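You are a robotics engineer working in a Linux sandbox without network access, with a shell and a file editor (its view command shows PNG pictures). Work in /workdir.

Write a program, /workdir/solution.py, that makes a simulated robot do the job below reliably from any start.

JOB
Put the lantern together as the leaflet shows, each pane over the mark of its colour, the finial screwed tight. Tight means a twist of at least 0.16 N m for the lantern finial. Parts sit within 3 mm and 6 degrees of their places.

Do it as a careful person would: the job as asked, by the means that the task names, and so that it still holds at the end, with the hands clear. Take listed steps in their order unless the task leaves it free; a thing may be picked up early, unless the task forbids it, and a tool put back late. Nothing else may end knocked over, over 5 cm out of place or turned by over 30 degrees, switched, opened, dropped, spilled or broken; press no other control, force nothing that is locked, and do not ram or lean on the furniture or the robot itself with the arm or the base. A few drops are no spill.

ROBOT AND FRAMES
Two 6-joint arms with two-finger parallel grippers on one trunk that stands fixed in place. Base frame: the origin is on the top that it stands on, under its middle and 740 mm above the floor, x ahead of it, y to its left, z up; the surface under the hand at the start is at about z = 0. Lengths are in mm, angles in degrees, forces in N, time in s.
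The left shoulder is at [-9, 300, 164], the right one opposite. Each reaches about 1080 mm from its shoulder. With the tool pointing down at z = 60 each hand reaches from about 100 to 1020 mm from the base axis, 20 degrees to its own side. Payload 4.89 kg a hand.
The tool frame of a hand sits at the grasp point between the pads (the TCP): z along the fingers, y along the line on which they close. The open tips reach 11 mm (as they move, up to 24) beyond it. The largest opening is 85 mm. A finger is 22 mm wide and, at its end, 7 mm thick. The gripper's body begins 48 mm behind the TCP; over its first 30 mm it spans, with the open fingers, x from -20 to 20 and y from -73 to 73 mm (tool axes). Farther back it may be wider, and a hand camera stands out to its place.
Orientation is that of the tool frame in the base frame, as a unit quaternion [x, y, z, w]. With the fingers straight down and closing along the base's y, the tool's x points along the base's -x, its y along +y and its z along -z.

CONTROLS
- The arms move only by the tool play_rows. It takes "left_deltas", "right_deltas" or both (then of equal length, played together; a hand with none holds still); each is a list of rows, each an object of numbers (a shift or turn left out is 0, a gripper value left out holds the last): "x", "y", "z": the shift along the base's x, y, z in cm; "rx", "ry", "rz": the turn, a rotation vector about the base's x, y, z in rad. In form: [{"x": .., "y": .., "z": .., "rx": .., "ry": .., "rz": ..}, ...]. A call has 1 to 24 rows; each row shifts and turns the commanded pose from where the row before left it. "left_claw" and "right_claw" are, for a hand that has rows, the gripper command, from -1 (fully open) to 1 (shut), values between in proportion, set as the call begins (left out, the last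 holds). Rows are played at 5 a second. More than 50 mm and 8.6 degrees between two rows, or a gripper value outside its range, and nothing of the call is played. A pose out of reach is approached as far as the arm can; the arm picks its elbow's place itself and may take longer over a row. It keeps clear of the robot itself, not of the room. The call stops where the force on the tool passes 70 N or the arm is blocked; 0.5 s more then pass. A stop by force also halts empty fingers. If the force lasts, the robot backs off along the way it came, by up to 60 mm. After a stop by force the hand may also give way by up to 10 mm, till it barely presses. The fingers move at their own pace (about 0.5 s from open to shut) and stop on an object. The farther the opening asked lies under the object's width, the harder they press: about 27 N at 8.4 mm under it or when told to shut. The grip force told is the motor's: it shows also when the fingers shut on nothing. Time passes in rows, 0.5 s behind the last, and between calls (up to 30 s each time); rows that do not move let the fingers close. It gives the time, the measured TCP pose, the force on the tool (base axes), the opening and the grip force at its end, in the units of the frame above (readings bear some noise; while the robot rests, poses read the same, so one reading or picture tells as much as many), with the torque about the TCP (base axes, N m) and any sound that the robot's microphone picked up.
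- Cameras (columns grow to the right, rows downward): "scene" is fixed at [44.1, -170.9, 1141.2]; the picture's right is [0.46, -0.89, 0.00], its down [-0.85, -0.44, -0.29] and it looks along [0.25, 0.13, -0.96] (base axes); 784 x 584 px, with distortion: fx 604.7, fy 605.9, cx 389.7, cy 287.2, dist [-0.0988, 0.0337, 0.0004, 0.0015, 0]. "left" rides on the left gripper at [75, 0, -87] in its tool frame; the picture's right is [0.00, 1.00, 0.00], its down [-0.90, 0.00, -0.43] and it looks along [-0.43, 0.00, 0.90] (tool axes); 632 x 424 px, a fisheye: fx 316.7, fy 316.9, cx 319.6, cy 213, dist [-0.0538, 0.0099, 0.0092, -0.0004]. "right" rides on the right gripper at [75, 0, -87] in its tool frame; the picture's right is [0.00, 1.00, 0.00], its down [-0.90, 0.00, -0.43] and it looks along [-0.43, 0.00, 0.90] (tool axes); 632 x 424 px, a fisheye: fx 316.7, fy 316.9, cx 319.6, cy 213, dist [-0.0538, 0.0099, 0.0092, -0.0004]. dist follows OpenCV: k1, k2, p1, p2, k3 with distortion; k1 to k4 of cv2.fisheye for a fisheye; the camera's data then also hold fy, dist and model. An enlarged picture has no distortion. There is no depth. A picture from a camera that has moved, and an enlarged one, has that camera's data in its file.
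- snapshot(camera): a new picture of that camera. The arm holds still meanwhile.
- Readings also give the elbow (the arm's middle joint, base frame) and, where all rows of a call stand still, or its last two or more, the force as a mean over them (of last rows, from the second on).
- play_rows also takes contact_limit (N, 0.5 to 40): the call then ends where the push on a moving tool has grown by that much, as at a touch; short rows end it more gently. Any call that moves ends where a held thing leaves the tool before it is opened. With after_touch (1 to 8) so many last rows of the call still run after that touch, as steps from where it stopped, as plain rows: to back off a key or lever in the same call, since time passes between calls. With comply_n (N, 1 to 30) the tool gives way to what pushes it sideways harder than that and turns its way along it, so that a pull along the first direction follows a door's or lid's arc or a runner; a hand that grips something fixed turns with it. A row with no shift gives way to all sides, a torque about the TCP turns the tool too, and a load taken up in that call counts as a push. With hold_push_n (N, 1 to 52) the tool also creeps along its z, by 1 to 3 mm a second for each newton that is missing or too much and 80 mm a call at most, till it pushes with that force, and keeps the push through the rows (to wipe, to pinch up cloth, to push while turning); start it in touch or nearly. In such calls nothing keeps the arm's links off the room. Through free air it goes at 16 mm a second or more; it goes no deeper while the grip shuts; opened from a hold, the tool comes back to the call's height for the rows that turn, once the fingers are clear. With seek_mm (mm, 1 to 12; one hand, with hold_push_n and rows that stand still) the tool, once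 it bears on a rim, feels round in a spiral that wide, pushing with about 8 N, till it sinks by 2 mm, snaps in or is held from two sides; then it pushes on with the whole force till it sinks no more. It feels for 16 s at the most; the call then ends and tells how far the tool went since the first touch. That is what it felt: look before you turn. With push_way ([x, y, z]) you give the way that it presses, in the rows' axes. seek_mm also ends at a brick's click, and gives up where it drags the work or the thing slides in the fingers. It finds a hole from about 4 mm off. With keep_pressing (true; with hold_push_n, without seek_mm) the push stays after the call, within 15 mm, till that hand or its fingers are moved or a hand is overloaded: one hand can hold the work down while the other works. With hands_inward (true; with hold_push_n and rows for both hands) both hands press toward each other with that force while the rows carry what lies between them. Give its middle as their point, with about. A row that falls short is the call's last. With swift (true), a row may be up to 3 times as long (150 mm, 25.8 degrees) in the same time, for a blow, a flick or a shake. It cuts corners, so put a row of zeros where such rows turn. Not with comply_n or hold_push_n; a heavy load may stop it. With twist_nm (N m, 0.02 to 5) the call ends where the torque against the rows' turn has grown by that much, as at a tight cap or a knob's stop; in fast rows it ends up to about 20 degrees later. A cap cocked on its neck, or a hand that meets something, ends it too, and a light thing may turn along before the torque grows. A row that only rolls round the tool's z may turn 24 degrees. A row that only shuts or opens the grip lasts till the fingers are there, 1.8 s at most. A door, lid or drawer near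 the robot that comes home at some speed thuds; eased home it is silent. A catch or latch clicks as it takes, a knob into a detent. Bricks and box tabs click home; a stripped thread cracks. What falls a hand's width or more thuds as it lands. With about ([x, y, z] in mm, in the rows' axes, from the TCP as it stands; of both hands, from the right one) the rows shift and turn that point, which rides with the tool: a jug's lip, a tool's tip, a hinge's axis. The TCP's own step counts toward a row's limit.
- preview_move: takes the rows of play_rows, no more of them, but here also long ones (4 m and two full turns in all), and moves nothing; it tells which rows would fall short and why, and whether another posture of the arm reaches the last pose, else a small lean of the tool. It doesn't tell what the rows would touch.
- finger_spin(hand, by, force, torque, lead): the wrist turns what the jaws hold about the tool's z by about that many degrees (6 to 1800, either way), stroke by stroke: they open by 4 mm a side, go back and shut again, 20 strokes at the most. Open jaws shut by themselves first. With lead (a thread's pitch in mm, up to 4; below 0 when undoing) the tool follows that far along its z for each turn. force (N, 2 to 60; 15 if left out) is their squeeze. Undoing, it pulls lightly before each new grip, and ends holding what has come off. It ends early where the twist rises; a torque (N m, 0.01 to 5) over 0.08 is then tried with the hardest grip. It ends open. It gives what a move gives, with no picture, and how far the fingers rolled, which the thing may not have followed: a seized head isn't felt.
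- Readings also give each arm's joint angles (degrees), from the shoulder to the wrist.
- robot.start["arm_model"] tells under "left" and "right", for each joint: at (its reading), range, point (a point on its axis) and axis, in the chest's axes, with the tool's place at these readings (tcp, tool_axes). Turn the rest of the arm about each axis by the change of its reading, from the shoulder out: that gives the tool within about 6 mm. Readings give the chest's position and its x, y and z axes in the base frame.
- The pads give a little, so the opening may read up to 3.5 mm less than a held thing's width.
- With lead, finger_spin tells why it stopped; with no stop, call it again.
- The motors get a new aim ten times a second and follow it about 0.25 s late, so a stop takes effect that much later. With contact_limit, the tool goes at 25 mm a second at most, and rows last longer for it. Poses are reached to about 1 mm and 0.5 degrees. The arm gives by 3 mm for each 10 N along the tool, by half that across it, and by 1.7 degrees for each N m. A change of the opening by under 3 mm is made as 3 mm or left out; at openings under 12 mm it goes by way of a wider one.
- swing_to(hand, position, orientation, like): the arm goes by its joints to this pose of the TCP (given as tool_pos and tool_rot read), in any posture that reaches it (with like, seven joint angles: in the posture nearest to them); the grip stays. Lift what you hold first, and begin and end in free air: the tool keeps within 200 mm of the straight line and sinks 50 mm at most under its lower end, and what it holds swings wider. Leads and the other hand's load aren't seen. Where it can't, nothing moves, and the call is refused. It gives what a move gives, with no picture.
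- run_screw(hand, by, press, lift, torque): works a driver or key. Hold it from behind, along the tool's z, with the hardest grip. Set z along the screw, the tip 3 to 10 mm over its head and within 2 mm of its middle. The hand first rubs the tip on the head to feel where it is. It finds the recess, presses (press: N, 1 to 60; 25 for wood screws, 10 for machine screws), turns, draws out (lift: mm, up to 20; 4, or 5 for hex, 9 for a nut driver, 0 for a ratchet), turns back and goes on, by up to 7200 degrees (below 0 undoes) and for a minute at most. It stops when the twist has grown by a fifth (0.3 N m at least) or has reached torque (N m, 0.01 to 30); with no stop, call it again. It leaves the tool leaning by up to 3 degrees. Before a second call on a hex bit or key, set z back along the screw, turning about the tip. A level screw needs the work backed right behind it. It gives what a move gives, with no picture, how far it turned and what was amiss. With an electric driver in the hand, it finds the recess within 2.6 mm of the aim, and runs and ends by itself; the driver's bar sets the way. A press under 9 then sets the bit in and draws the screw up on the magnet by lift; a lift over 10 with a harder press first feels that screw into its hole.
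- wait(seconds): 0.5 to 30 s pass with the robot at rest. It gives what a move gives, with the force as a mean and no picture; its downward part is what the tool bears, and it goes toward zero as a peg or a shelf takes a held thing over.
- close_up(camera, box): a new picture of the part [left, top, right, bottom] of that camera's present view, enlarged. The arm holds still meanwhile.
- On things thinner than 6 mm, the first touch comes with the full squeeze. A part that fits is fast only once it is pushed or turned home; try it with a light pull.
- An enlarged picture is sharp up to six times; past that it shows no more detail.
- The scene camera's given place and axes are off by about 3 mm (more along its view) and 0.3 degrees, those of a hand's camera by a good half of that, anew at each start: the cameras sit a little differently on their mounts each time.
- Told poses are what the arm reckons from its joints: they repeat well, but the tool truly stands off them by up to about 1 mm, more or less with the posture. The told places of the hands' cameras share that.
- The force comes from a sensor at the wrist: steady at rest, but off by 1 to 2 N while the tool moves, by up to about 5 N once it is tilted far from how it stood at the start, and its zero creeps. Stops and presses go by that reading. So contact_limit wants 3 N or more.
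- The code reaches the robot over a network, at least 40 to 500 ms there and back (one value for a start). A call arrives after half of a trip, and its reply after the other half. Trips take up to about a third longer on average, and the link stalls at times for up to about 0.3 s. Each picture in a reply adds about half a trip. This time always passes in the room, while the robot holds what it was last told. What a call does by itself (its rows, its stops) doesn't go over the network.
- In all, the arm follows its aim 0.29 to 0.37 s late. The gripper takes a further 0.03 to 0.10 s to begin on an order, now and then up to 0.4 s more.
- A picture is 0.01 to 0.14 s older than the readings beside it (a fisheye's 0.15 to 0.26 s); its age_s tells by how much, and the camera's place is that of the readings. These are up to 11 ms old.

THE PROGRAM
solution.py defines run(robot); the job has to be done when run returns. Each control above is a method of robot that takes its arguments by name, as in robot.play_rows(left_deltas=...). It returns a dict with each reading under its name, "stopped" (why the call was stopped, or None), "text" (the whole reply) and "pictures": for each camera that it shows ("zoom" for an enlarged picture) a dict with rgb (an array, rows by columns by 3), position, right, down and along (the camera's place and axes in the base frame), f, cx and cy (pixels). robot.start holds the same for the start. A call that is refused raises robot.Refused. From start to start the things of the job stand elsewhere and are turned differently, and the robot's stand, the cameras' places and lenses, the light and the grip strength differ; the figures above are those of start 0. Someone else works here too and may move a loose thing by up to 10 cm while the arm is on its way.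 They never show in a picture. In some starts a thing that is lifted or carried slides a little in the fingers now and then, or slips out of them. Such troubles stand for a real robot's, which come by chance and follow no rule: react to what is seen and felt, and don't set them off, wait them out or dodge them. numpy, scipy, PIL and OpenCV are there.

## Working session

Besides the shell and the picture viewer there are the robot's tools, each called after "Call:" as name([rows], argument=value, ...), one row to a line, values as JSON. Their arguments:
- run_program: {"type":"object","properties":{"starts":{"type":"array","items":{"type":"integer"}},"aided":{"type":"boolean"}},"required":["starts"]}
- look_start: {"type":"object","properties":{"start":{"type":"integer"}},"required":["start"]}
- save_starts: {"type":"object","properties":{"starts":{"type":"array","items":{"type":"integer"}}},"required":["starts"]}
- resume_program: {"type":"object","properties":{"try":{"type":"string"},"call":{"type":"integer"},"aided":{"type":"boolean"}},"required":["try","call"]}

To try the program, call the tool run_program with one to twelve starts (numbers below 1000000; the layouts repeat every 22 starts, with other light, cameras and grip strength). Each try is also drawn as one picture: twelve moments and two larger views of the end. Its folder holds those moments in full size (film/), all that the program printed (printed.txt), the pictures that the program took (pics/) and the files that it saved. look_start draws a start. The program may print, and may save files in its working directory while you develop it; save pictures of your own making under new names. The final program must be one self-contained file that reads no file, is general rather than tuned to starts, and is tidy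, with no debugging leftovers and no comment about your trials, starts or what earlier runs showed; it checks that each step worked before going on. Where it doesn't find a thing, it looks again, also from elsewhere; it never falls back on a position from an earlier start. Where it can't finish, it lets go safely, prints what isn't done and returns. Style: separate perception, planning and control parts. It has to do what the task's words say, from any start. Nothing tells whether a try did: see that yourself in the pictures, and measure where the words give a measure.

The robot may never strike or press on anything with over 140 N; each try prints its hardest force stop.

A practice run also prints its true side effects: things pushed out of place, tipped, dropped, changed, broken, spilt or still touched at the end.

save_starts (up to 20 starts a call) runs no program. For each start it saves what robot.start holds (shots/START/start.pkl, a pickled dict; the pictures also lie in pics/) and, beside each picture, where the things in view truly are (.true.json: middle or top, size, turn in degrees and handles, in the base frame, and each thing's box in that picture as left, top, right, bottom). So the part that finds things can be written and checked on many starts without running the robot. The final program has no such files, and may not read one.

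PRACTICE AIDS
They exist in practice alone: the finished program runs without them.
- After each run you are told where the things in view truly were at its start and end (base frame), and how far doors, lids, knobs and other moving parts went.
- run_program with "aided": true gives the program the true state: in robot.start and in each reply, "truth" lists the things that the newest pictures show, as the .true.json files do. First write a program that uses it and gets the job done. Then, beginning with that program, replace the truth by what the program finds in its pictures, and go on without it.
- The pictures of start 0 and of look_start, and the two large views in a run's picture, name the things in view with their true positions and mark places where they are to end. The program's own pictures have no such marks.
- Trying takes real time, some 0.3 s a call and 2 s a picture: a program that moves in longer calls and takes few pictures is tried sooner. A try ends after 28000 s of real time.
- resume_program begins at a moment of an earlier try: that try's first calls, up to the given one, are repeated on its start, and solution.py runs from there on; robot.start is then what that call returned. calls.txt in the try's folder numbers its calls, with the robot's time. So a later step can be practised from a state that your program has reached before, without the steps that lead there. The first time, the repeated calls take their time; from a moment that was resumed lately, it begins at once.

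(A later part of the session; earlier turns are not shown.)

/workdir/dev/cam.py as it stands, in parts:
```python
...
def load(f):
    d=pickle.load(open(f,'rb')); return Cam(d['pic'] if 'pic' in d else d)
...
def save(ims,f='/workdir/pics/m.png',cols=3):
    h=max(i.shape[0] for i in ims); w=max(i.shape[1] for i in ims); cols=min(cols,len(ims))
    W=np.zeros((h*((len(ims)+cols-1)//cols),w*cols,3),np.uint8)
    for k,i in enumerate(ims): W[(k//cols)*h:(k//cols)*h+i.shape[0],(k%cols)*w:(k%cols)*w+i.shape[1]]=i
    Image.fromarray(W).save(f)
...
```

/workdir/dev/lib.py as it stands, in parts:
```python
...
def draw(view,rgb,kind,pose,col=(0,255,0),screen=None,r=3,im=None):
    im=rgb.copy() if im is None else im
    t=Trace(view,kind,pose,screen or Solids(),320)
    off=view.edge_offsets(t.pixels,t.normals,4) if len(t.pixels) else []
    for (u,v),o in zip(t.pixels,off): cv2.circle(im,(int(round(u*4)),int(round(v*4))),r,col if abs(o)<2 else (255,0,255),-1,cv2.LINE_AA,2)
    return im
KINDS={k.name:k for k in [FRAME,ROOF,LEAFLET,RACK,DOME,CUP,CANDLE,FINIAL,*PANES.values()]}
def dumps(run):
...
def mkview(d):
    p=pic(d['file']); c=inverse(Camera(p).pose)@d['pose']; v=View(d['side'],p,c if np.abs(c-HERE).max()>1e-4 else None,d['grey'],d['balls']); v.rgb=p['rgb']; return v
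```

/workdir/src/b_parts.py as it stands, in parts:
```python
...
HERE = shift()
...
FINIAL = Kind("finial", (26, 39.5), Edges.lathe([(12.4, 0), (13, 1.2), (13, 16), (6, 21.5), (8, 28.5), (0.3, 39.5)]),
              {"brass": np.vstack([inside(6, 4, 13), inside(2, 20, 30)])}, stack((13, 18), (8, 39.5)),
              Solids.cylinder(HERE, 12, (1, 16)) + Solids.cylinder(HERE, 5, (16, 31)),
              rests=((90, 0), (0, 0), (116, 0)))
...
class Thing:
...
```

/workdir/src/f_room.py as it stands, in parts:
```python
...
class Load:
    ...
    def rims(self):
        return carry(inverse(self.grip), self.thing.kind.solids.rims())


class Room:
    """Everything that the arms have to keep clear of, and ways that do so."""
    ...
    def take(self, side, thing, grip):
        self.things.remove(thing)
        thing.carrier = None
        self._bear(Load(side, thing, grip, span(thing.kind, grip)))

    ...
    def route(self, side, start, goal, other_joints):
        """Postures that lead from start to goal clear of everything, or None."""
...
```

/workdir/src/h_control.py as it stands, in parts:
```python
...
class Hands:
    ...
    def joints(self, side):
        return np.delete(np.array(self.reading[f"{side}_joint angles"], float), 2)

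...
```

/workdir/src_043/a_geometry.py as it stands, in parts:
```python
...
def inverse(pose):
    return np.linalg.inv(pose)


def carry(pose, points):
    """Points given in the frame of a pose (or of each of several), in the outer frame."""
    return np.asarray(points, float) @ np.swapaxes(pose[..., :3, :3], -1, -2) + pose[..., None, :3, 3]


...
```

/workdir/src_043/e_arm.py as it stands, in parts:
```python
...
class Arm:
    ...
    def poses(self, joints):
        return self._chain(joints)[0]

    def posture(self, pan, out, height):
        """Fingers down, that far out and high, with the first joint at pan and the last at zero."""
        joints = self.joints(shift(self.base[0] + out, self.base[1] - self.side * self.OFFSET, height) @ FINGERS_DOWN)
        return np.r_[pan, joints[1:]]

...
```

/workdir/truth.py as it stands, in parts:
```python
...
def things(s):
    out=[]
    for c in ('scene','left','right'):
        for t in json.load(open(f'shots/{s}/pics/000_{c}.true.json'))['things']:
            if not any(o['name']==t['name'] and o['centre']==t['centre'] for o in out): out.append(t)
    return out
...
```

```bash
cd /workdir; ls runs/047_start392; grep -n "" runs/047_start392/log.txt | sed -n '/finial/,$p' | head -120
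```

```text
calls.txt
dump.pkl
film
film.png
log.txt
pics
printed.txt
solution.py
41:[49]   search finial [116.3, -211.5, 13.0] yaw135.4 lean90.0 s0.92 p1.00 v0.35 m45 GOOD pic49 err[-0.7, -1.5, -0.0] T(yaw141 tilt90)
42:[50]   search cup [514.3, -351.6, 15.0] yaw0.3 lean0.0 s0.12 p1.00 v0.78 m-83 bad pic50 err[98.3, -131.6, -0.0] T(yaw-97 tilt0)
43:[51]   search cup [414.6, -220.0, 14.8] yaw-2.7 lean0.0 s0.88 p0.99 v1.00 m166 GOOD pic51 err[-1.4, -0.0, -0.2] T(yaw-97 tilt0)
44:[55]   search dome [224.6, -554.2, 17.0] yaw0.1 lean0.0 s0.14 p0.88 v0.92 m-61 bad pic55 err[-7.4, 2.8, -0.0] T(yaw-168 tilt0)
45:[56]   search finial [117.1, -211.9, 12.8] yaw135.5 lean90.0 s0.65 p1.00 v1.00 m63 GOOD pic56 err[0.1, -1.9, -0.2] T(yaw141 tilt90)
46:[59]   search dome [232.2, -559.4, 17.0] yaw-0.7 lean0.0 s0.79 p0.94 v1.00 m104 GOOD pic59 err[0.2, -2.4, 0.0] T(yaw-168 tilt0)
47:[59] SURVEY leaflet [596.0, -156.0]; roof [318.0, 422.0]; frame [324.0, -61.0]; rack [380.0, 166.0]; yellow pane [415.0, 228.0]; green pane [392.0, 186.0]; blue pane [368.0, 145.0]; red pane [345.0, 103.0]; rack [266.0, -279.0]; green pane [276.0, -350.0]; blue pane [269.0, -303.0]; red pane [262.0, -255.0]; yellow pane [256.0, -208.0]; candle [279.0, -425.0]; cup [415.0, -220.0]; finial [117.0, -212.0]; dome [232.0, -559.0]
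48:[59] PICK cup right at [415.0, -220.0, 15.0] tilt0 cost-9 q[10.0, 6.0, 136.0, 142.0, 90.0, 88.0] t=159
49:[62]   measure cup [415.5, -220.2, 14.9] yaw-2.9 lean0.0 s0.95 p1.00 v1.00 m196 GOOD pic62 err[-0.5, -0.2, -0.1] T(yaw-97 tilt0)
50:[63]   slide off[-0.4, 0.1, 0.2] 0.39
51:[65]     feel right touched=False off[-0.5, -0.6, 0.5] F[0.2, 0.1, 0.5]
52:[66]   grip 0 -> 36.0
53:[67]   slide off[-0.2, 0.5, -0.5] 0.19
54:[67] PUT final=True [324.0, -61.0, 24.0] lean0 cost0 q[36.0, 7.0, 129.0, 136.0, 90.0, 57.0]
55:[70]   measure frame [323.7, -61.2, 58.0] yaw23.7 lean0.0 s0.94 p1.00 v0.82 m438 GOOD pic70 err[-0.3, -0.2, -0.0] T(yaw23 tilt0)
56:[71]   in_hand d[0.1, 0.5, -0.2, -0.2, -0.1, -0.0] cup [323.7, -60.8, 152.8] yaw-21.3 lean0.3 s0.93 p1.00 v0.93 m185 GOOD pic71 err[-0.3, 0.2, -0.2] T(yaw-47 tilt0)
57:[72]   slide off[1.1, 0.3, -0.2] 0.29
58:[74]     feel right touched=False off[0.2, -0.0, 0.1] F[0.2, 0.1, 0.0]
59:[76]     feel right touched=True off[-0.2, -0.1, 2.6] F[0.5, 0.1, 1.1]
60:[76]   sink h-0.4 cup
61:[77]   grip 45.0 -> 45.2
62:[79]   confirm d[0.3, -0.4, -0.3] cup [324.0, -61.5, 38.6] yaw-21.2 lean0.0 s0.99 p1.00 v0.82 m169 GOOD pic79 err[0.0, 0.5, -0.4] T(yaw-48 tilt0)
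63:[79] PICK candle left at [279.0, -425.0, 35.0] tilt0 cost9 q[67.0, 62.0, 36.0, 98.0, 90.0, 7.0] t=208
64:[83]   measure candle [278.4, -426.1, 35.4] yaw0.0 lean0.0 s0.98 p1.00 v1.00 m138 GOOD pic83 err[-0.6, -1.1, -0.6] T(yaw-174 tilt0)
65:[84]   slide off[0.4, 0.3, 0.4] 0.20
66:[87]     feel left touched=False off[-0.1, -0.1, -0.3] F[0.1, -0.3, -0.2]
67:[88]   grip 0 -> 26.1
68:[89]   slide off[0.3, 0.1, -0.5] 0.17
69:[89] PUT final=True [324.0, -61.0, 29.0] lean0 cost-8 q[47.0, 16.0, 111.0, 127.0, 90.0, 26.0]
70:[91]   measure frame [323.0, -62.3, 58.0] yaw23.6 lean0.0 s0.95 p1.00 v0.88 m480 GOOD pic91 err[-1.0, -1.3, 0.0] T(yaw23 tilt0)
71:[92]   in_hand d[-0.9, -1.6, 0.3, -0.7, 0.0, 0.0] candle [322.0, -62.4, 173.9] yaw-21.5 lean0.6 s0.72 p0.90 v0.87 m81 GOOD pic92 err[-1.0, -0.4, -0.1] T(yaw-136 tilt0)
72:[95]     feel left touched=False off[0.4, -0.3, -0.4] F[0.4, -0.2, -0.3]
73:[98]     feel left touched=True off[0.5, -0.6, 3.0] F[0.0, 0.0, 0.2]
74:[98]   sink h-0.0 candle
75:[99]   grip 35.0 -> 35.1
76:[100]   slide off[-0.8, 0.3, 0.6] 0.60
77:[101]   confirm d[1.2, -0.1, -0.3] candle [324.2, -62.4, 64.7] yaw-21.5 lean0.3 s0.96 p1.00 v0.75 m103 GOOD pic101 err[-0.8, -0.4, -0.3] T(yaw-135 tilt0)
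78:[101] PICK red pane left at [345.0, 103.0, 57.0] tilt0 cost-11 q[30.0, -1.0, 128.0, 128.0, 90.0, 1.0] t=265
79:[103]   measure rack [379.6, 165.6, 13.9] yaw151.0 lean0.0 s0.96 p1.00 v0.75 m550 GOOD pic103 err[-1.4, -1.4, -0.1] T(yaw-119 tilt0)
80:[103]     slot yellow pane [414.5, 228.6, 57.4] yaw150.9 lean0.1 s0.80 p0.89 v0.79 m26 GOOD pic103 err[-1.5, -1.4, -0.6] T(yaw-29 tilt0)
81:[103]     slot green pane [391.4, 186.6, 57.3] yaw151.1 lean0.1 s0.88 p0.86 v0.78 m27 GOOD pic103 err[-0.6, -1.4, -0.7] T(yaw-29 tilt0)
82:[103]     slot blue pane [368.2, 144.5, 57.2] yaw151.3 lean0.2 s0.87 p0.82 v0.77 m23 GOOD pic103 err[-0.8, -1.5, -0.8] T(yaw-29 tilt0)
83:[103]     slot red pane [344.7, 102.5, 57.3] yaw151.1 lean0.4 s0.74 p0.88 v0.88 m72 GOOD pic103 err[-1.3, -1.5, -0.7] T(yaw-29 tilt0)
84:[107]     feel left touched=False off[-0.2, -0.1, -0.9] F[0.1, 0.2, 0.0]
85:[108]   grip 0 -> 4.1
86:[109]   slide off[-0.7, -0.1, 0.2] 0.26
87:[109] PUT final=True [298.0, -6.0, 24.0] lean0 cost-3 q[45.0, 7.0, 119.0, 125.0, 90.0, 68.0]
88:[112]   measure frame [323.2, -62.0, 58.0] yaw23.6 lean0.0 s0.97 p1.00 v0.84 m464 GOOD pic112 err[-0.8, -1.0, 0.0] T(yaw23 tilt0)
89:[114]     feel left touched=False off[0.3, 0.9, 0.3] F[-0.2, 0.4, -0.9]
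90:[120]     feel left touched=True off[0.2, 0.3, 6.5] F[1.3, 1.1, 0.4]
91:[121]     feel left touched=True off[0.1, 0.1, 6.5] F[0.9, 0.6, 0.5]
92:[121]   sink h3.5 red pane
93:[122]   grip 13.0 -> 12.8
94:[123]   slide off[-0.9, -0.5, 0.2] 0.35
95:[124]   confirm d[-0.1, -0.5, 0.6] red pane [298.3, -5.6, 70.1] yaw23.5 lean1.2 s0.93 p1.00 v0.55 m107 GOOD pic124 err[-0.7, -0.6, 0.1] T(yaw23 tilt0)
96:[124] PICK red pane left at [262.0, -255.0, 57.0] tilt0 cost-6 q[62.0, 34.0, 81.0, 115.0, 90.0, 71.0] t=341
97:[126]   measure rack [266.2, -279.5, 13.8] yaw8.3 lean0.0 s0.92 p1.00 v0.73 m496 GOOD pic126 err[-0.8, -0.5, -0.2] T(yaw-82 tilt0)
98:[126]     slot green pane [276.6, -350.8, 57.2] yaw8.0 lean0.1 s0.91 p0.94 v0.78 m29 GOOD pic126 err[-0.4, -0.8, -0.8] T(yaw8 tilt0)
99:[126]     slot blue pane [269.8, -303.2, 57.2] yaw7.7 lean0.1 s0.92 p0.82 v0.78 m26 GOOD pic126 err[-0.2, -0.2, -0.8] T(yaw8 tilt0)
100:[126]     slot red pane [262.7, -255.5, 57.2] yaw7.9 lean0.3 s0.97 p0.94 v0.88 m133 GOOD pic126 err[-1.3, -0.5, -0.8] T(yaw8 tilt0)
101:[126]     slot yellow pane [256.0, -208.3, 57.2] yaw8.1 lean0.2 s0.88 p0.74 v0.78 m24 GOOD pic126 err[-1.0, -0.3, -0.8] T(yaw8 tilt0)
102:[127]   slide off[0.5, 0.5, 0.3] 0.20
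103:[129]     feel left touched=False off[0.4, 0.3, -0.0] F[0.0, 0.0, -0.3]
104:[130]   grip 0 -> 4.1
105:[131]   slide off[-0.7, -0.7, -0.5] 0.20
106:[131] PUT final=True [348.0, -119.0, 24.0] lean0 cost0 q[49.0, 22.0, 98.0, 120.0, 90.0, 73.0]
107:[133]   measure frame [323.0, -62.2, 58.0] yaw23.6 lean0.0 s0.98 p1.00 v0.86 m488 GOOD pic133 err[-1.0, -1.2, 0.0] T(yaw23 tilt0)
108:[135]     feel left touched=False off[0.3, 0.0, 0.0] F[-0.1, 0.2, -1.3]
109:[141]     feel left touched=True off[-0.1, 0.1, 2.9] F[-0.1, 0.5, 0.3]
110:[141]   sink h-0.1 red pane
111:[142]   grip 13.0 -> 12.8
112:[144]   confirm d[0.3, -0.7, -0.5] red pane [348.1, -119.7, 69.0] yaw23.5 lean0.1 s1.00 p1.00 v0.29 m64 GOOD pic144 err[0.1, -0.7, -1.0] T(yaw23 tilt0)
113:[144] PICK yellow pane right at [415.0, 229.0, 57.0] tilt0 cost-8 q[51.0, 38.0, 74.0, 112.0, 90.0, 80.0] t=414
114:[149]   measure rack [381.0, 167.0, 13.8] yaw151.1 lean0.0 s0.93 p1.00 v0.82 m565 GOOD pic149 err[-0.0, -0.0, -0.2] T(yaw-119 tilt0)
115:[149]     slot yellow pane [415.8, 229.9, 57.2] yaw151.1 lean0.2 s0.84 p0.93 v0.88 m18 GOOD pic149 err[-0.2, -0.1, -0.8] T(yaw-29 tilt0)
116:[149]     slot green pane [392.8, 187.9, 57.2] yaw150.7 lean0.1 s0.83 p0.68 v0.78 m21 GOOD pic149 err[0.8, -0.1, -0.8] T(yaw-29 tilt0)
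117:[149]     slot blue pane [369.3, 146.1, 57.2] yaw150.7 lean0.2 s0.72 p0.78 v0.78 m18 GOOD pic149 err[0.3, 0.1, -0.8] T(yaw-29 tilt0)
118:[149]     slot yellow pane [351.5, 96.5, 57.1] yaw151.2 lean6.1 s0.12 p0.20 v0.80 m-19 bad pic149 err[-17.5, -49.5, -0.9] T(yaw-29 tilt0)
119:[150]   slide off[-0.2, 0.4, -0.2] 0.15
120:[152]     feel right touched=False off[-0.0, -0.6, -1.2] F[1.0, -0.3, 0.8]
121:[153]   grip 0 -> 4.1
122:[154]   STOP play_rows stopped in row 5 (right hand): the held thing left the tool; the commanded pose is now the measured one None
123:[155]   grip 0 -> 0.0
124:[155]   !slide Setback it slipped out of the fingers
125:[155]   !_take Setback it slipped out of the fingers
126:[159]   measure rack [379.8, 165.4, 13.8] yaw151.0 lean0.0 s0.90 p1.00 v0.88 m579 GOOD pic159 err[-1.2, -1.6, -0.2] T(yaw-119 tilt0)
127:[159]     slot yellow pane [416.0, 231.1, 57.3] yaw150.9 lean4.4 s0.78 p0.92 v0.80 m24 GOOD pic159 err[-1.0, -0.9, -0.7] T(yaw-29 tilt4)
128:[159]     slot green pane [391.7, 186.2, 57.1] yaw151.4 lean0.1 s0.83 p0.66 v0.78 m22 GOOD pic159 err[-0.3, -1.8, -0.9] T(yaw-29 tilt0)
129:[159]     slot blue pane [368.4, 144.3, 57.2] yaw151.0 lean0.2 s0.84 p0.94 v0.77 m21 GOOD pic159 err[-0.6, -1.7, -0.8] T(yaw-29 tilt0)
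130:[159]     slot red pane [339.9, 111.1, 57.0] yaw151.0 lean7.6 s0.61 p0.00 v0.77 m10 bad pic159 err[-29.1, -34.9, -1.0] T(yaw-29 tilt0)
131:[162]   search rack [379.7, 165.6, 13.3] yaw151.0 lean0.0 s0.92 p1.00 v0.82 m551 GOOD pic162 err[-1.3, -1.4, -0.7] T(yaw-119 tilt0)
132:[162]   measure rack [379.7, 165.6, 13.3] yaw151.0 lean0.0 s0.92 p1.00 v0.82 m551 GOOD pic162 err[-1.3, -1.4, -0.7] T(yaw-119 tilt0)
133:[162]     slot yellow pane [416.3, 231.4, 56.5] yaw150.5 lean4.9 s0.85 p0.71 v0.79 m25 GOOD pic162 err[-0.7, -0.6, -1.5] T(yaw-29 tilt4)
134:[162]     slot green pane [391.6, 186.5, 56.7] yaw151.0 lean0.4 s0.88 p0.93 v0.77 m23 GOOD pic162 err[-0.4, -1.5, -1.3] T(yaw-29 tilt0)
135:[162]     slot blue pane [368.3, 144.6, 56.7] yaw151.3 lean0.2 s0.81 p0.70 v0.78 m21 GOOD pic162 err[-0.7, -1.4, -1.3] T(yaw-29 tilt0)
136:[162]     slot red pane [335.9, 107.0, 56.8] yaw151.1 lean0.7 s0.07 p0.00 v0.78 m-20 bad pic162 err[-33.1, -39.0, -1.2] T(yaw-29 tilt0)
137:[165]   measure rack [379.8, 165.5, 13.8] yaw151.0 lean0.0 s0.91 p1.00 v0.81 m507 GOOD pic165 err[-1.2, -1.5, -0.2] T(yaw-119 tilt0)
138:[165]     slot yellow pane [416.3, 231.3, 57.0] yaw151.0 lean4.5 s0.89 p0.98 v0.78 m23 GOOD pic165 err[-0.7, -0.7, -1.0] T(yaw-29 tilt4)
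139:[165]     slot green pane [391.3, 186.6, 57.2] yaw150.9 lean0.2 s0.77 p0.67 v0.77 m18 GOOD pic165 err[-0.7, -1.4, -0.8] T(yaw-29 tilt0)
140:[165]     slot blue pane [368.1, 144.6, 57.2] yaw150.9 lean0.1 s0.89 p0.73 v0.78 m26 GOOD pic165 err[-0.9, -1.4, -0.8] T(yaw-29 tilt0)
141:[165]     slot red pane [356.6, 100.8, 57.1] yaw150.8 lean6.5 s0.19 p0.00 v0.56 m-8 bad pic165 err[-12.4, -45.2, -0.9] T(yaw-29 tilt0)
142:[165] PICK yellow pane left at [415.0, 228.0, 57.0] tilt0 cost-10 q[9.0, -4.0, 132.0, 128.0, 90.0, -20.0] t=480
143:[168]   measure rack [380.1, 165.7, 13.8] yaw151.0 lean0.0 s0.89 p1.00 v0.82 m530 GOOD pic168 err[-0.9, -1.3, -0.2] T(yaw-119 tilt0)
144:[168]     slot yellow pane [416.5, 231.0, 57.1] yaw151.3 lean4.6 s0.92 p0.95 v0.77 m25 GOOD pic168 err[-0.5, -1.0, -0.9] T(yaw-29 tilt4)
145:[168]     slot green pane [391.9, 186.6, 57.2] yaw150.5 lean0.2 s0.88 p0.67 v0.78 m24 GOOD pic168 err[-0.1, -1.4, -0.8] T(yaw-29 tilt0)
146:[168]     slot blue pane [368.5, 144.7, 57.2] yaw150.6 lean0.1 s0.77 p0.78 v0.79 m21 GOOD pic168 err[-0.5, -1.3, -0.8] T(yaw-29 tilt0)
147:[168]     slot yellow pane [337.9, 103.3, 57.2] yaw151.1 lean4.6 s0.16 p0.30 v0.80 m-17 bad pic168 err[-31.1, -42.7, -0.8] T(yaw-29 tilt0)
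148:[169]   slide off[0.6, 0.3, 0.1] 0.18
149:[171]     feel left touched=False off[-0.1, 0.2, -0.5] F[0.2, 0.7, -0.2]
150:[172]   grip 0 -> 4.1
151:[173]   slide off[-0.4, 0.1, 0.3] 0.18
152:[173] PUT final=True [265.0, -40.0, 24.0] lean0 cost-2 q[51.0, 9.0, 116.0, 125.0, 90.0, -61.0]
153:[176]   measure frame [323.1, -62.1, 58.0] yaw23.6 lean0.0 s0.96 p1.00 v0.79 m441 GOOD pic176 err[-0.9, -1.1, 0.0] T(yaw23 tilt0)
154:[177]   slide off[1.0, -0.0, 0.0] 0.35
155:[178]     feel left touched=False off[-0.2, 0.5, -0.1] F[0.2, 0.5, -0.9]
156:[184]     feel left touched=True off[0.4, 0.3, 6.7] F[0.1, 0.2, -0.5]
157:[185]     feel left touched=True off[0.0, -0.1, 6.7] F[0.3, 0.3, -0.2]
158:[185]   sink h3.7 yellow pane
159:[186]   grip 13.0 -> 12.8
160:[187]   slide off[-0.9, -0.3, 0.1] 0.25
```

```bash
cd /workdir; grep -n "" runs/047_start392/log.txt | sed -n '/PICK finial/,$p' | grep -v "feel\|slide off" | cut -c1-190 | head -75
```

```text
290:[345] PICK finial right at [117.0, -212.0, 13.0] tilt50 cost28 q[76.0, 0.0, 148.0, 126.0, 124.0, 128.0] t=1101
291:[348]   search finial [117.7, -209.9, 12.4] yaw135.5 lean90.0 s0.68 p0.88 v0.90 m66 GOOD pic348 err[0.7, 0.1, -0.6] T(yaw141 tilt90)
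292:[348]   measure finial [117.5, -209.7, 12.7] yaw135.4 lean90.0 s0.66 p0.89 v0.89 m62 GOOD pic348 err[0.5, 0.3, -0.3] T(yaw141 tilt90)
294:[352]   grip 0 -> 26.1
296:[353] PUT final=False [170.0, 80.0, 0.0] lean0 cost17 q[62.0, 44.0, 78.0, 72.0, 89.0, 1.0]
297:[355]   STOP play_rows stopped in row 8 (right hand): the held thing left the tool; the commanded pose is now the measured one None
298:[356]   grip 0 -> 0.0
299:[356]   !try_to_go Setback it slipped out of the fingers
300:[356]   !_place Setback it slipped out of the fingers
301:[361]   fallen1 finial [254.5, 113.9, 9.0] yaw-131.8 lean89.8 s0.81 p1.00 v1.00 m91 GOOD pic361 err[0.5, -0.1, -4.0] T(yaw-42 tilt90)
302:[362]   fallen1 finial [258.2, -46.9, 23.7] yaw-24.0 lean63.6 s0.58 p1.00 v0.54 m20 GOOD pic362 err[4.2, -160.9, 10.7] T(yaw-42 tilt90)
303:[363]   fallen1 finial [267.5, -23.6, 23.4] yaw-19.2 lean62.5 s0.47 p0.99 v0.48 m7 bad pic363 err[13.5, -137.6, 10.4] T(yaw-42 tilt90)
304:[371]   fallen3 finial [253.2, 113.1, 13.0] yaw-131.8 lean90.4 s0.81 p0.96 v1.00 m92 GOOD pic365 err[-0.8, -0.9, -0.0] T(yaw-42 tilt90)
305:[371]   fallen3 finial [253.2, 113.0, 12.9] yaw-131.9 lean90.4 s0.83 p0.96 v1.00 m95 GOOD pic368 err[-0.8, -1.0, -0.1] T(yaw-42 tilt90)
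306:[371]   fallen3 finial [253.2, 113.1, 13.0] yaw-131.8 lean90.4 s0.84 p0.95 v1.00 m96 GOOD pic371 err[-0.8, -0.9, 0.0] T(yaw-42 tilt90)
307:[371] PICK finial left at [253.0, 113.0, 13.0] tilt45 cost22 q[63.0, 18.0, 131.0, 129.0, 132.0, 119.0] t=1253
308:[374]   search finial [253.6, 113.5, 12.5] yaw-131.7 lean90.4 s0.75 p0.97 v0.90 m90 GOOD pic374 err[-0.4, -0.5, -0.5] T(yaw-42 tilt90)
309:[374]   measure finial [253.3, 113.1, 12.8] yaw-131.8 lean90.4 s0.73 p0.97 v0.90 m86 GOOD pic374 err[-0.7, -0.9, -0.2] T(yaw-42 tilt90)
312:[378]   grip 0 -> 25.2
313:[379] PUT final=False [170.0, 80.0, 0.0] lean0 cost16 q[64.0, 25.0, 112.0, 95.0, 108.0, -19.0]
314:[380]   STOP play_rows stopped in row 14 (left hand): the held thing left the tool; the commanded pose is now the measured one None
315:[381]   grip 0 -> 0.0
316:[381]   !try_to_go Setback it slipped out of the fingers
317:[381]   !_place Setback it slipped out of the fingers
318:[384]   fallen1 finial [259.1, -47.5, 21.7] yaw-22.5 lean55.4 s0.52 p0.95 v0.42 m11 GOOD pic384 err[-40.9, -194.5, 11.7] T(yaw-141 tilt116)
319:[385]   fallen1 finial [270.8, -32.4, 16.2] yaw-30.4 lean139.3 s0.88 p0.00 v0.08 m2 bad pic385 err[-29.2, -179.4, 6.2] T(yaw-141 tilt116)
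320:[386]   fallen1 finial [298.6, 146.2, 10.2] yaw-57.5 lean116.2 s0.67 p0.98 v0.79 m52 GOOD pic386 err[-1.4, -0.8, 0.2] T(yaw-141 tilt116)
321:[395]   fallen3 finial [299.6, 145.4, 9.5] yaw-57.4 lean115.7 s0.88 p0.94 v1.00 m108 GOOD pic388 err[-0.4, -1.6, -0.5] T(yaw-141 tilt116)
322:[395]   fallen3 finial [299.6, 145.4, 9.5] yaw-57.4 lean115.7 s0.87 p0.95 v1.00 m107 GOOD pic391 err[-0.4, -1.6, -0.5] T(yaw-141 tilt116)
323:[395]   fallen3 finial [299.6, 145.4, 9.5] yaw-57.4 lean115.7 s0.87 p0.95 v1.00 m107 GOOD pic395 err[-0.4, -1.6, -0.5] T(yaw-141 tilt116)
324:[395] PICK finial left at [300.0, 145.0, 10.0] tilt105 cost5 q[30.0, 5.0, 136.0, 131.0, 95.0, -27.0] t=1392
325:[398]   measure finial [299.9, 145.5, 9.4] yaw-56.8 lean115.7 s0.85 p1.00 v0.87 m83 GOOD pic398 err[-0.1, -1.5, -0.6] T(yaw-141 tilt116)
328:[402]   grip 0 -> 25.2
329:[403] PUT final=False [560.0, 183.0, 13.0] lean90 cost-2 q[17.0, 25.0, 114.0, 142.0, 105.0, 77.0]
330:[406]   in_hand d[1.9, -0.7, 0.8, 0.2, -0.8, 0.0] finial [570.5, 199.8, 81.2] yaw59.8 lean89.2 s0.88 p0.90 v0.74 m71 GOOD pic406 err[1.5, 0.8, -1.8] T(yaw-31 tilt90)
334:[410]   sink h-2.2 finial
335:[411]   grip 35.0 -> 34.8
337:[412] PICK finial left at [570.0, 200.0, 13.0] tilt45 cost13 q[-7.0, 32.0, 103.0, 104.0, 55.0, 44.0] t=1491
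338:[414]   search finial [568.4, 197.9, 12.2] yaw59.6 lean90.0 s0.75 p0.91 v1.00 m71 GOOD pic414 err[0.4, -1.1, -0.8] T(yaw-30 tilt90)
339:[414]   measure finial [568.5, 198.0, 12.8] yaw59.6 lean90.0 s0.70 p0.91 v1.00 m60 GOOD pic414 err[0.5, -1.0, -0.2] T(yaw-30 tilt90)
342:[418]   grip 0 -> 25.2
344:[419] PUT final=False [570.0, 200.0, 0.0] lean0 cost16 q[25.0, 34.0, 127.0, 191.0, 126.0, 46.0]
345:[421]   in_hand d[0.3, -0.4, 0.3, 0.1, -1.4, -0.1] finial [570.3, 200.3, 90.7] yaw29.9 lean1.5 s0.27 p0.88 v0.93 m-24 bad pic421 err[-0.7, -1.7, -0.3] T(yaw-74 tilt50)
349:[425]   sink h1.4 finial
350:[426]   grip 35.0 -> 35.7
351:[427] PICK finial left at [570.0, 200.0, 20.0] tilt0 cost-12 q[9.0, 24.0, 113.0, 137.0, 90.0, -6.0] t=1549
352:[429]   search finial [580.8, 200.3, 11.0] yaw-80.4 lean116.0 s0.28 p0.90 v0.97 m-24 bad pic429 err[-7.2, -9.7, 1.0] T(yaw-50 tilt116)
353:[429]   measure finial [580.8, 200.3, 11.0] yaw-80.4 lean116.0 s0.28 p0.90 v0.97 m-24 bad pic429 err[-7.2, -9.7, 1.0] T(yaw-50 tilt116)
354:[431]   search finial [583.9, 207.7, 19.7] yaw30.0 lean0.0 s0.33 p1.00 v0.91 m-19 bad pic431 err[-4.1, -2.3, 9.7] T(yaw-50 tilt116)
355:[433]   search finial [582.1, 207.2, 11.0] yaw-178.9 lean116.0 s0.38 p0.92 v1.00 m-5 bad pic433 err[-5.9, -2.8, 1.0] T(yaw-50 tilt116)
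356:[433]   measure finial [582.1, 207.2, 11.0] yaw-178.9 lean116.0 s0.38 p0.92 v1.00 m-5 bad pic433 err[-5.9, -2.8, 1.0] T(yaw-50 tilt116)
357:[435]   search finial [583.4, 207.4, 19.7] yaw30.1 lean0.0 s0.22 p1.00 v0.94 m-46 bad pic435 err[-4.6, -2.6, 9.7] T(yaw-50 tilt116)
358:[439]   search finial [578.0, 203.5, 11.0] yaw150.6 lean116.0 s0.29 p0.84 v0.94 m-21 bad pic439 err[-10.0, -6.5, 1.0] T(yaw-50 tilt116)
359:[439]   measure finial [578.0, 203.5, 11.0] yaw150.6 lean116.0 s0.29 p0.84 v0.94 m-21 bad pic439 err[-10.0, -6.5, 1.0] T(yaw-50 tilt116)
360:[441]   search finial [578.6, 203.3, 19.7] yaw30.0 lean0.0 s0.28 p0.94 v0.94 m-30 bad pic441 err[-9.4, -6.7, 9.7] T(yaw-50 tilt116)
361:[444]   search finial [578.8, 203.4, 11.1] yaw-150.5 lean116.0 s0.36 p0.77 v0.97 m-8 bad pic444 err[-9.2, -6.6, 1.1] T(yaw-50 tilt116)
362:[444]   measure finial [578.8, 203.4, 11.1] yaw-150.5 lean116.0 s0.36 p0.77 v0.97 m-8 bad pic444 err[-9.2, -6.6, 1.1] T(yaw-50 tilt116)
363:[446]   search finial [580.3, 202.7, 19.8] yaw30.0 lean0.0 s0.19 p0.98 v0.94 m-53 bad pic446 err[-7.7, -7.3, 9.8] T(yaw-50 tilt116)
364:[447]   search finial [322.5, 9.7, 19.8] yaw30.0 lean0.0 s0.19 p0.94 v0.28 m-16 bad pic447 err[-265.5, -200.3, 9.8] T(yaw-50 tilt116)
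365:[450]   search finial [582.4, 199.6, 11.0] yaw-79.2 lean116.0 s0.40 p0.91 v0.87 m0 bad pic450 err[-5.6, -10.4, 1.0] T(yaw-50 tilt116)
366:[450]   measure finial [582.4, 199.6, 11.0] yaw-79.2 lean116.0 s0.40 p0.91 v0.87 m0 bad pic450 err[-5.6, -10.4, 1.0] T(yaw-50 tilt116)
367:[452]   search finial [581.2, 210.5, 19.7] yaw30.0 lean0.0 s0.24 p0.95 v0.89 m-38 bad pic452 err[-6.8, 0.5, 9.7] T(yaw-50 tilt116)
368:[456]   search finial [582.6, 197.4, 11.0] yaw-100.7 lean116.0 s0.33 p1.00 v0.82 m-12 bad pic456 err[-5.4, -12.6, 1.0] T(yaw-50 tilt116)
369:[456]   measure finial [582.6, 197.4, 11.0] yaw-100.7 lean116.0 s0.33 p1.00 v0.82 m-12 bad pic456 err[-5.4, -12.6, 1.0] T(yaw-50 tilt116)
370:[458]   search finial [583.7, 207.5, 19.8] yaw30.0 lean0.0 s0.22 p0.97 v0.90 m-45 bad pic458 err[-4.3, -2.5, 9.8] T(yaw-50 tilt116)
371:[459]   search finial [386.3, -5.5, 19.8] yaw30.0 lean0.0 s0.10 p0.42 v0.80 m-31 bad pic459 err[-201.7, -215.5, 9.8] T(yaw-50 tilt116)
372:[460]   search finial [337.4, 10.3, 19.8] yaw30.0 lean0.0 s0.16 p0.43 v0.52 m-17 bad pic460 err[-250.6, -199.7, 9.8] T(yaw-50 tilt116)
373:[460]   !_take Setback it is not where it was
374:[463]   fallen1 finial [587.1, 208.7, 6.8] yaw33.0 lean115.6 s0.90 p0.94 v1.00 m116 GOOD pic463 err[-0.9, -1.3, -3.2] T(yaw-50 tilt116)
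375:[464]   fallen1 finial [375.1, -97.1, 11.9] yaw171.7 lean113.7 s0.59 p0.67 v0.29 m10 GOOD pic464 err[-212.9, -307.1, 1.9] T(yaw-50 tilt116)
376:[465]   fallen1 finial [395.0, -56.4, 20.1] yaw-154.8 lean53.3 s0.53 p1.00 v0.48 m15 GOOD pic465 err[-193.0, -266.4, 10.1] T(yaw-50 tilt116)
377:[475]   fallen3 finial [587.7, 209.1, 10.0] yaw32.9 lean116.1 s0.77 p0.97 v0.96 m82 GOOD pic468 err[-0.3, -0.9, 0.0] T(yaw-50 tilt116)
378:[475]   fallen3 finial [587.7, 209.1, 10.1] yaw32.9 lean116.1 s0.79 p0.97 v0.96 m88 GOOD pic472 err[-0.3, -0.9, 0.1] T(yaw-50 tilt116)
379:[475]   fallen3 finial [587.7, 209.2, 10.2] yaw33.0 lean115.9 s0.82 p0.95 v0.96 m90 GOOD pic475 err[-0.3, -0.8, 0.2] T(yaw-50 tilt116)
380:[475] PICK finial left at [588.0, 209.0, 10.0] tilt105 cost-6 q[5.0, 26.0, 106.0, 124.0, 83.0, 38.0] t=1738
```

```bash
cd /workdir; cat > dev/t41.py <<'E'
exec(open('/workdir/dev/lib.py').read())
D=dumps('047_start392')
ims=[]
for n in (406,414,421,499,577):
    d=D[n]; v=mkview(d); im=v.rgb.copy()
    if d['load']:
        side,name,grip,tool=d['load']; im=draw(v,v.rgb,KINDS[name],tool@inverse(grip))
    ims.append(cv2.resize(im,(480,480*im.shape[0]//im.shape[1])))
    print(n,d['file'],[ (t['name'],t['centre'],t['tilt'],t['yaw']) for t in d['truth'] if 'finial' in t['name']], d['opening'])
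h=max(i.shape[0] for i in ims)
ims=[np.pad(i,((0,h-i.shape[0]),(0,0),(0,0))) for i in ims]+[np.zeros((h,480,3),np.uint8)]
Image.fromarray(np.vstack([np.hstack(ims[:3]),np.hstack(ims[3:])])).save('/workdir/dev/o.png')
E
python3 dev/t41.py; sed -n '412,428p' runs/047_start392/calls.txt | cut -c1-260; ls runs/047_start392/pics | sed -n '150,175p'
```

```text
406 /workdir/runs/047_start392/pics/461_zoom.png [('lantern finial', [569.0, 199.0, 83.0], 90, -31.0)] 25.2
414 /workdir/runs/047_start392/pics/469_zoom.png [('lantern finial', [568.0, 199.0, 13.0], 90, -30.0)] 51.6
421 /workdir/runs/047_start392/pics/476_zoom.png [('lantern finial', [571.0, 202.0, 91.0], 50, -74.0)] 25.5
499 /workdir/runs/047_start392/pics/557_zoom.png [('lantern finial', [572.0, 202.0, 91.0], 45, -61.0)] 25.5
577 /workdir/runs/047_start392/pics/638_zoom.png [('lantern finial', [571.0, 201.0, 91.0], 44, -75.0)] 25.5
412 1274.8 s play_rows
413 1285.8 s play_rows
414 1286.0 s close_up
415 1288.3 s play_rows
416 1291.8 s play_rows
417 1295.4 s play_rows
418 1297.2 s play_rows
419 1299.3 s play_rows
420 1305.3 s play_rows
421 1305.5 s close_up
422 1307.4 s play_rows
423 1311.7 s play_rows
424 1315.3 s play_rows
425 1318.2 s play_rows
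426 1319.9 s play_rows
427 1322.1 s play_rows
428 1325.7 s play_rows
1085_zoom.png
1089_zoom.json
1089_zoom.png
1093_zoom.json
1093_zoom.png
1096_zoom.json
1096_zoom.png
1098_zoom.json
1098_zoom.png
1105_zoom.json
1105_zoom.png
1113_zoom.json
1113_zoom.png
1120_zoom.json
1120_zoom.png
1129_zoom.json
1129_zoom.png
1130_left.json
1130_left.png
1131_zoom.json
1131_zoom.png
1133_zoom.json
1133_zoom.png
1134_left.json
1134_left.png
1135_zoom.json
```

View /workdir/dev/o.png

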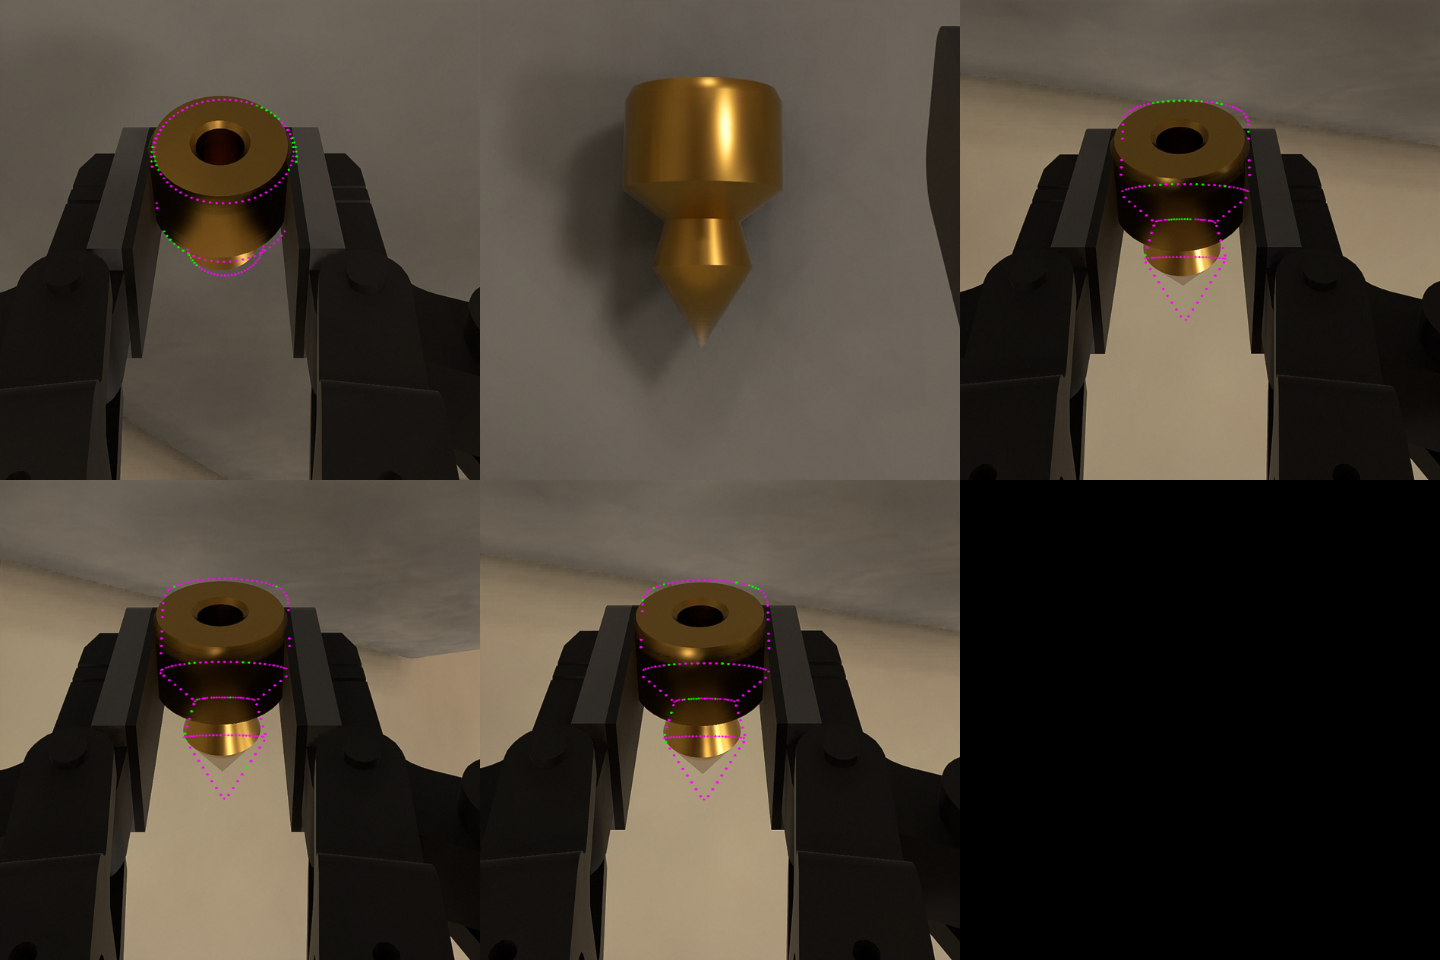

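```bash
cd /workdir; cat dev/lib2.py; cat > dev/t42.py <<'E'
exec(open('/workdir/dev/lib.py').read())
exec(open('/workdir/dev/lib2.py').read()) if False else None
start=pickle.load(open(glob.glob('/workdir/shots/*/start.pkl')[0],'rb'))
D=dumps('047_start392')
room=Room(start)
a,b=D[414],D[421]
room.things=[Thing(KINDS[n],p) for n,p,f in b['things']]
side,name,grip,tool=b['load']
t=Thing(FINIAL,HERE); room.things.append(t); room.take(side,t,grip)
arm=room.arms[side]
q0=arm.joints(a['tool']); q1=arm.joints(b['tool'])
print(q0,q1)
way=room.route(side,q0,q1,room.arms['right'].posture(-20,380,380))
for p in arm.poses(way): print(np.round(p[:3,3]), round(carry(p,room.load.rims())[:,2].min(),1))
E
python3 dev/t42.py
```

```text
exec(open('/workdir/dev/lib.py').read())
LAY=json.load(open('/workdir/dev/layouts.json'))
KN={'frame':FRAME,'roof':ROOF,'holder':RACK,'leaflet':LEAFLET,'cup':CUP,'candle':CANDLE,'dome':DOME,'finial':FINIAL,'pane':PANES['red']}
def layout(s):
    L=[list(t) for t in LAY[str(s%22)]]
    if s%22==1 and not any(t[0]=='dome' for t in L): L.append(['dome',[38,-544,17],0])
    out=[]
    for n,c,y in L:
        if n=='holder' or any(t.kind is KN[n] and np.hypot(*(t.middle()[:2]-c[:2]))<20 for t in out): continue
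        P=shift(c[0],c[1],12 if n=='pane' else 0)@turn('z',y)
        if n=='finial': P=P@FINIAL.resting(90,0)
        out.append(Thing(KN[n],P))
    panes=[t for t in out if t.kind is KN['pane']]; fr=[t for t in out if t.kind is FRAME][0]
    for sg in (-1,1):
        g=sorted([p for p in panes if (p.pose[1,3]-fr.pose[1,3])*sg>0],key=lambda p:p.pose[1,3])
        assert len(g)==4,(s,len(g))
        out.append(Thing(RACK,shift(*np.mean([p.pose[:2,3] for p in g],0),0)@turn('z',heading(g[0].pose))))
        for p,c in zip(g[::int(sg)],('red','blue','green','yellow') if sg>0 else ('yellow','red','blue','green')): p.kind=PANES[c]
    return out

def room_at(run,n=None):
    D=dumps(run); d=D[n or max(D)]; R=Room(pickle.load(open('/workdir/shots/0/start.pkl','rb')))
    R.things=[Thing(KINDS[nm],p) for nm,p,_ in d['things']]
    fr=R.all_of(FRAME)[0]
    for t,(_,_,f) in zip(R.things,d['things']):
        if f: t.carrier=fr
        elif t.kind in PANES.values(): t.carrier=min(R.all_of(RACK),key=lambda r:distance(r.pose,t.pose))
    R.outline_table(); return R
[-6.5683048  25.59651045 99.76160856 94.26300212 55.41123008 43.32766081] [ 25.34008743  22.65883487 126.86811108 179.37921384 125.89924888
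  45.37997917]
[568. 204.  80.] 50.0
[563. 203.  64.] 31.4
[561. 203.  50.] 15.2
[560. 203.  38.] 1.7
[561. 204.  29.] -8.7
[563. 204.  23.] -15.6
[566. 204.  20.] -18.9
[569. 203.  21.] -18.1
[572. 202.  25.] -13.3
[574. 200.  33.] -4.3
[574. 198.  44.] 8.9
[572. 196.  59.] 26.0
[566. 194.  77.] 46.8
[558. 193.  98.] 70.6
```

```bash
cd /workdir; sed -n '/def hop/,$p' src/h_control.py; cat src/e_arm.py; grep -n "clearance(" src/*.py
```

```text
    def hop(self, side, goal):
        """Lifts a part off a rim and brings it over the goal, just as high."""
        raised = shift(z=3) @ self.hands.pose(side)
        self.slide(side, raised)
        self.feel(side, shift(z=raised[2, 3] - goal[2, 3]) @ goal, 1.0)

    @contextlib.contextmanager
    def reaching(self, side, above):
        """Begins at a pose and goes straight back to it, whatever happens below."""
        self.slide(side, above)
        try:
            yield
        except Setback:
            self.room.failures[side].append(self.room.arms[side].joints(above))
            raise
        finally:
            self.slide(side, above)


# ============================================================================ planning: the arms

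FINGERS_DOWN = np.diag([-1.0, 1.0, -1.0, 1.0])
FULL_OPENING = 85.0
HAND_CAMERA = (75.0, 0.0, -87.0)


def finger_reach(opening):
    """How far the finger tips reach beyond the TCP."""
    return np.sqrt(57.5 ** 2 - (opening / 2 - 5.5) ** 2) - 33.0


def hand_balls(opening):
    """Balls (x, y, z, radius) in the tool frame that fill the hand."""
    tip, pad = finger_reach(opening), opening / 2
    balls = [(0, 0, z, 42) for z in (-285, -242, -200, -160)]
    balls += [(0, 0, -122, 39), (83, 0, -101, 22), (55, 0, -118, 12), (-42, 0, -103, 27), (0, 0, -70, 24)]
    for side in (-1, 1):
        balls += [(x, side * (pad + 3.5), tip - 4, 4) for x in (-7, 7)]
        balls += [(x, side * (pad + 6), tip - z, 7) for x in (-4.5, 4.5) for z in (13, 24, 35)]
        balls += [(0, side * (pad + 16), tip - 50, 16), (0, side * (pad / 2 + 35), -58, 16), (0, side * 55, -80, 17)]
    return np.array(balls, float)


def hand_outline(opening):
    """Balls that cover the whole hand in the pictures of its camera."""
    links = [(x, side * y, z, radius) for side in (-1, 1) for x, y, z, radius in (
        (6, opening / 2 + 12, finger_reach(opening) - 49, 17), (8, opening / 4 + 42, -64, 13),
        (8, opening / 4 + 12, -56, 17), (8, 20, -73, 20))]
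    return np.vstack([hand_balls(opening), links])


class Arm:
    """Closed-form kinematics of one arm, elbow up, and the balls that fill its links."""

    UPPER, FORE, OFFSET, WRIST, TOOL = 425.0, 392.0, 134.0, 100.0, 242.0

    def __init__(self, model, chest):
        self.base = np.array(model["point"][0]) + chest
        self.side = np.sign(self.base[1])
        self.limits = np.delete(np.array(model["range"]), 2, axis=0)

    def _plane(self, first_joint):
        bearing = np.radians(-self.side * first_joint)
        ahead = np.stack([np.cos(bearing), np.sin(bearing), 0 * bearing], -1)
        return ahead, self.side * np.cross(ahead, UP)

    def joints(self, poses):
        """The joint angles for tool poses; NaN where a pose is out of reach."""
        tool_x, tool_z = poses[..., :3, 0], poses[..., :3, 2]
        wrist = poses[..., :3, 3] - self.TOOL * tool_z - self.base
        with np.errstate(invalid="ignore"):
            out = np.sqrt(wrist[..., 0] ** 2 + wrist[..., 1] ** 2 - self.OFFSET ** 2)
            pan = -self.side * np.arctan2(wrist[..., 1], wrist[..., 0]) - np.arctan2(self.OFFSET, out)
            ahead, inward = self._plane(np.degrees(pan))
            link = unit(self.side * np.cross(inward, tool_z))
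            link_out, link_up = (link * ahead).sum(-1), link[..., 2]
            r, z = out - self.WRIST * link_out, wrist[..., 2] - self.WRIST * link_up
            elbow = np.arccos((r * r + z * z - self.UPPER ** 2 - self.FORE ** 2) / (2 * self.UPPER * self.FORE))
            lift = np.arctan2(r, z) - np.arctan2(self.FORE * np.sin(elbow), self.UPPER + self.FORE * np.cos(elbow))
            pitch = lift + elbow + np.arctan2(link_up, link_out)
            swing = np.arccos(np.clip((tool_z * inward).sum(-1), -1.0, 1.0))
            roll = np.arctan2(self.side * (tool_x * np.cross(tool_z, link)).sum(-1), -(tool_x * link).sum(-1))
        middle = self.limits.mean(1)
        return wrap(np.degrees(np.stack([pan, lift, elbow, pitch, swing, roll], -1)) - middle) + middle

    def _chain(self, joints):
        ahead, inward = self._plane(joints[..., 0])
        _, lift, elbow, pitch, swing, roll = np.moveaxis(np.radians(joints), -1, 0)[..., None]
        upper = self.UPPER * (np.sin(lift) * ahead + np.cos(lift) * UP)
        fore = self.FORE * (np.sin(lift + elbow) * ahead + np.cos(lift + elbow) * UP)
        link = np.cos(pitch - lift - elbow) * ahead + np.sin(pitch - lift - elbow) * UP
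        tool_z = np.cos(swing) * inward + np.sin(swing) * self.side * np.cross(link, inward)
        tool_x = -np.cos(roll) * link + np.sin(roll) * self.side * np.cross(tool_z, link)
        poses = np.zeros(joints.shape[:-1] + (4, 4))
        poses[..., :3, :3] = np.stack([tool_x, np.cross(tool_z, tool_x), tool_z], -1)
        poses[..., :3, 3] = self.base + upper + fore + self.OFFSET * inward + self.WRIST * link + self.TOOL * tool_z
        poses[..., 3, 3] = 1.0
        return poses, np.stack([upper, fore, inward, link], -2)

    def poses(self, joints):
        return self._chain(joints)[0]

    def posture(self, pan, out, height):
        """Fingers down, that far out and high, with the first joint at pan and the last at zero."""
        joints = self.joints(shift(self.base[0] + out, self.base[1] - self.side * self.OFFSET, height) @ FINGERS_DOWN)
        return np.r_[pan, joints[1:]]

    @staticmethod
    def strain(joints):
        """How near the elbow and the wrist are to the ends of their ranges."""
        return ((joints[..., [2, 4, 5]] - (84, 90, 0)) ** 2 / np.square((72, 68, 171))) ** 3 @ np.ones(3)

    # Shares of the upper arm and forearm, mm inward, mm along the wrist link, radius, berth given to things.
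    LINK_BALLS = np.array(
        [(0, 0, w, 0, r, 0) for w, r in ((0, 60), (45, 60), (90, 62), (134, 86), (158, 62))]
        + [(s, 0, 138, 0, 54, 25) for s in np.linspace(0.15, 0.88, 7)]
        + [(1, 0, w, 0, 60, 25) for w in (0, 60, 120, 182)]
        + [(1, s, 7, 0, 42, 32) for s in np.linspace(0.15, 1, 7)]
        + [(1, 1, w, 0, 43, 12) for w in (-10, 35, 80)]
        + [(1, 1, 134, a, 43, 12) for a in (-15, 40)], float)

    def balls(self, joints, hand):
        """Centres and radii of the balls of the links, then of the given balls of the hand."""
        poses, vectors = self._chain(joints)
        centres = np.concatenate([self.base + self.LINK_BALLS[:, :4] @ vectors, carry(poses, hand[:, :3])], -2)
        return centres, np.r_[self.LINK_BALLS[:, 4], hand[:, 3]]
src/f_room.py:121:    def clearance(self, side, joints, hand=None, solids=None):
src/f_room.py:192:            return np.minimum(self.clearance(side, joints, solids=solids), self.from_other(side, joints, other_joints))
src/g_plan.py:69:        return [now, *options[self.room.clearance(side, options) > 0]]
src/g_plan.py:100:        return self.room.clearance(side, np.where(within, postures, np.nan), hand, solids)
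```

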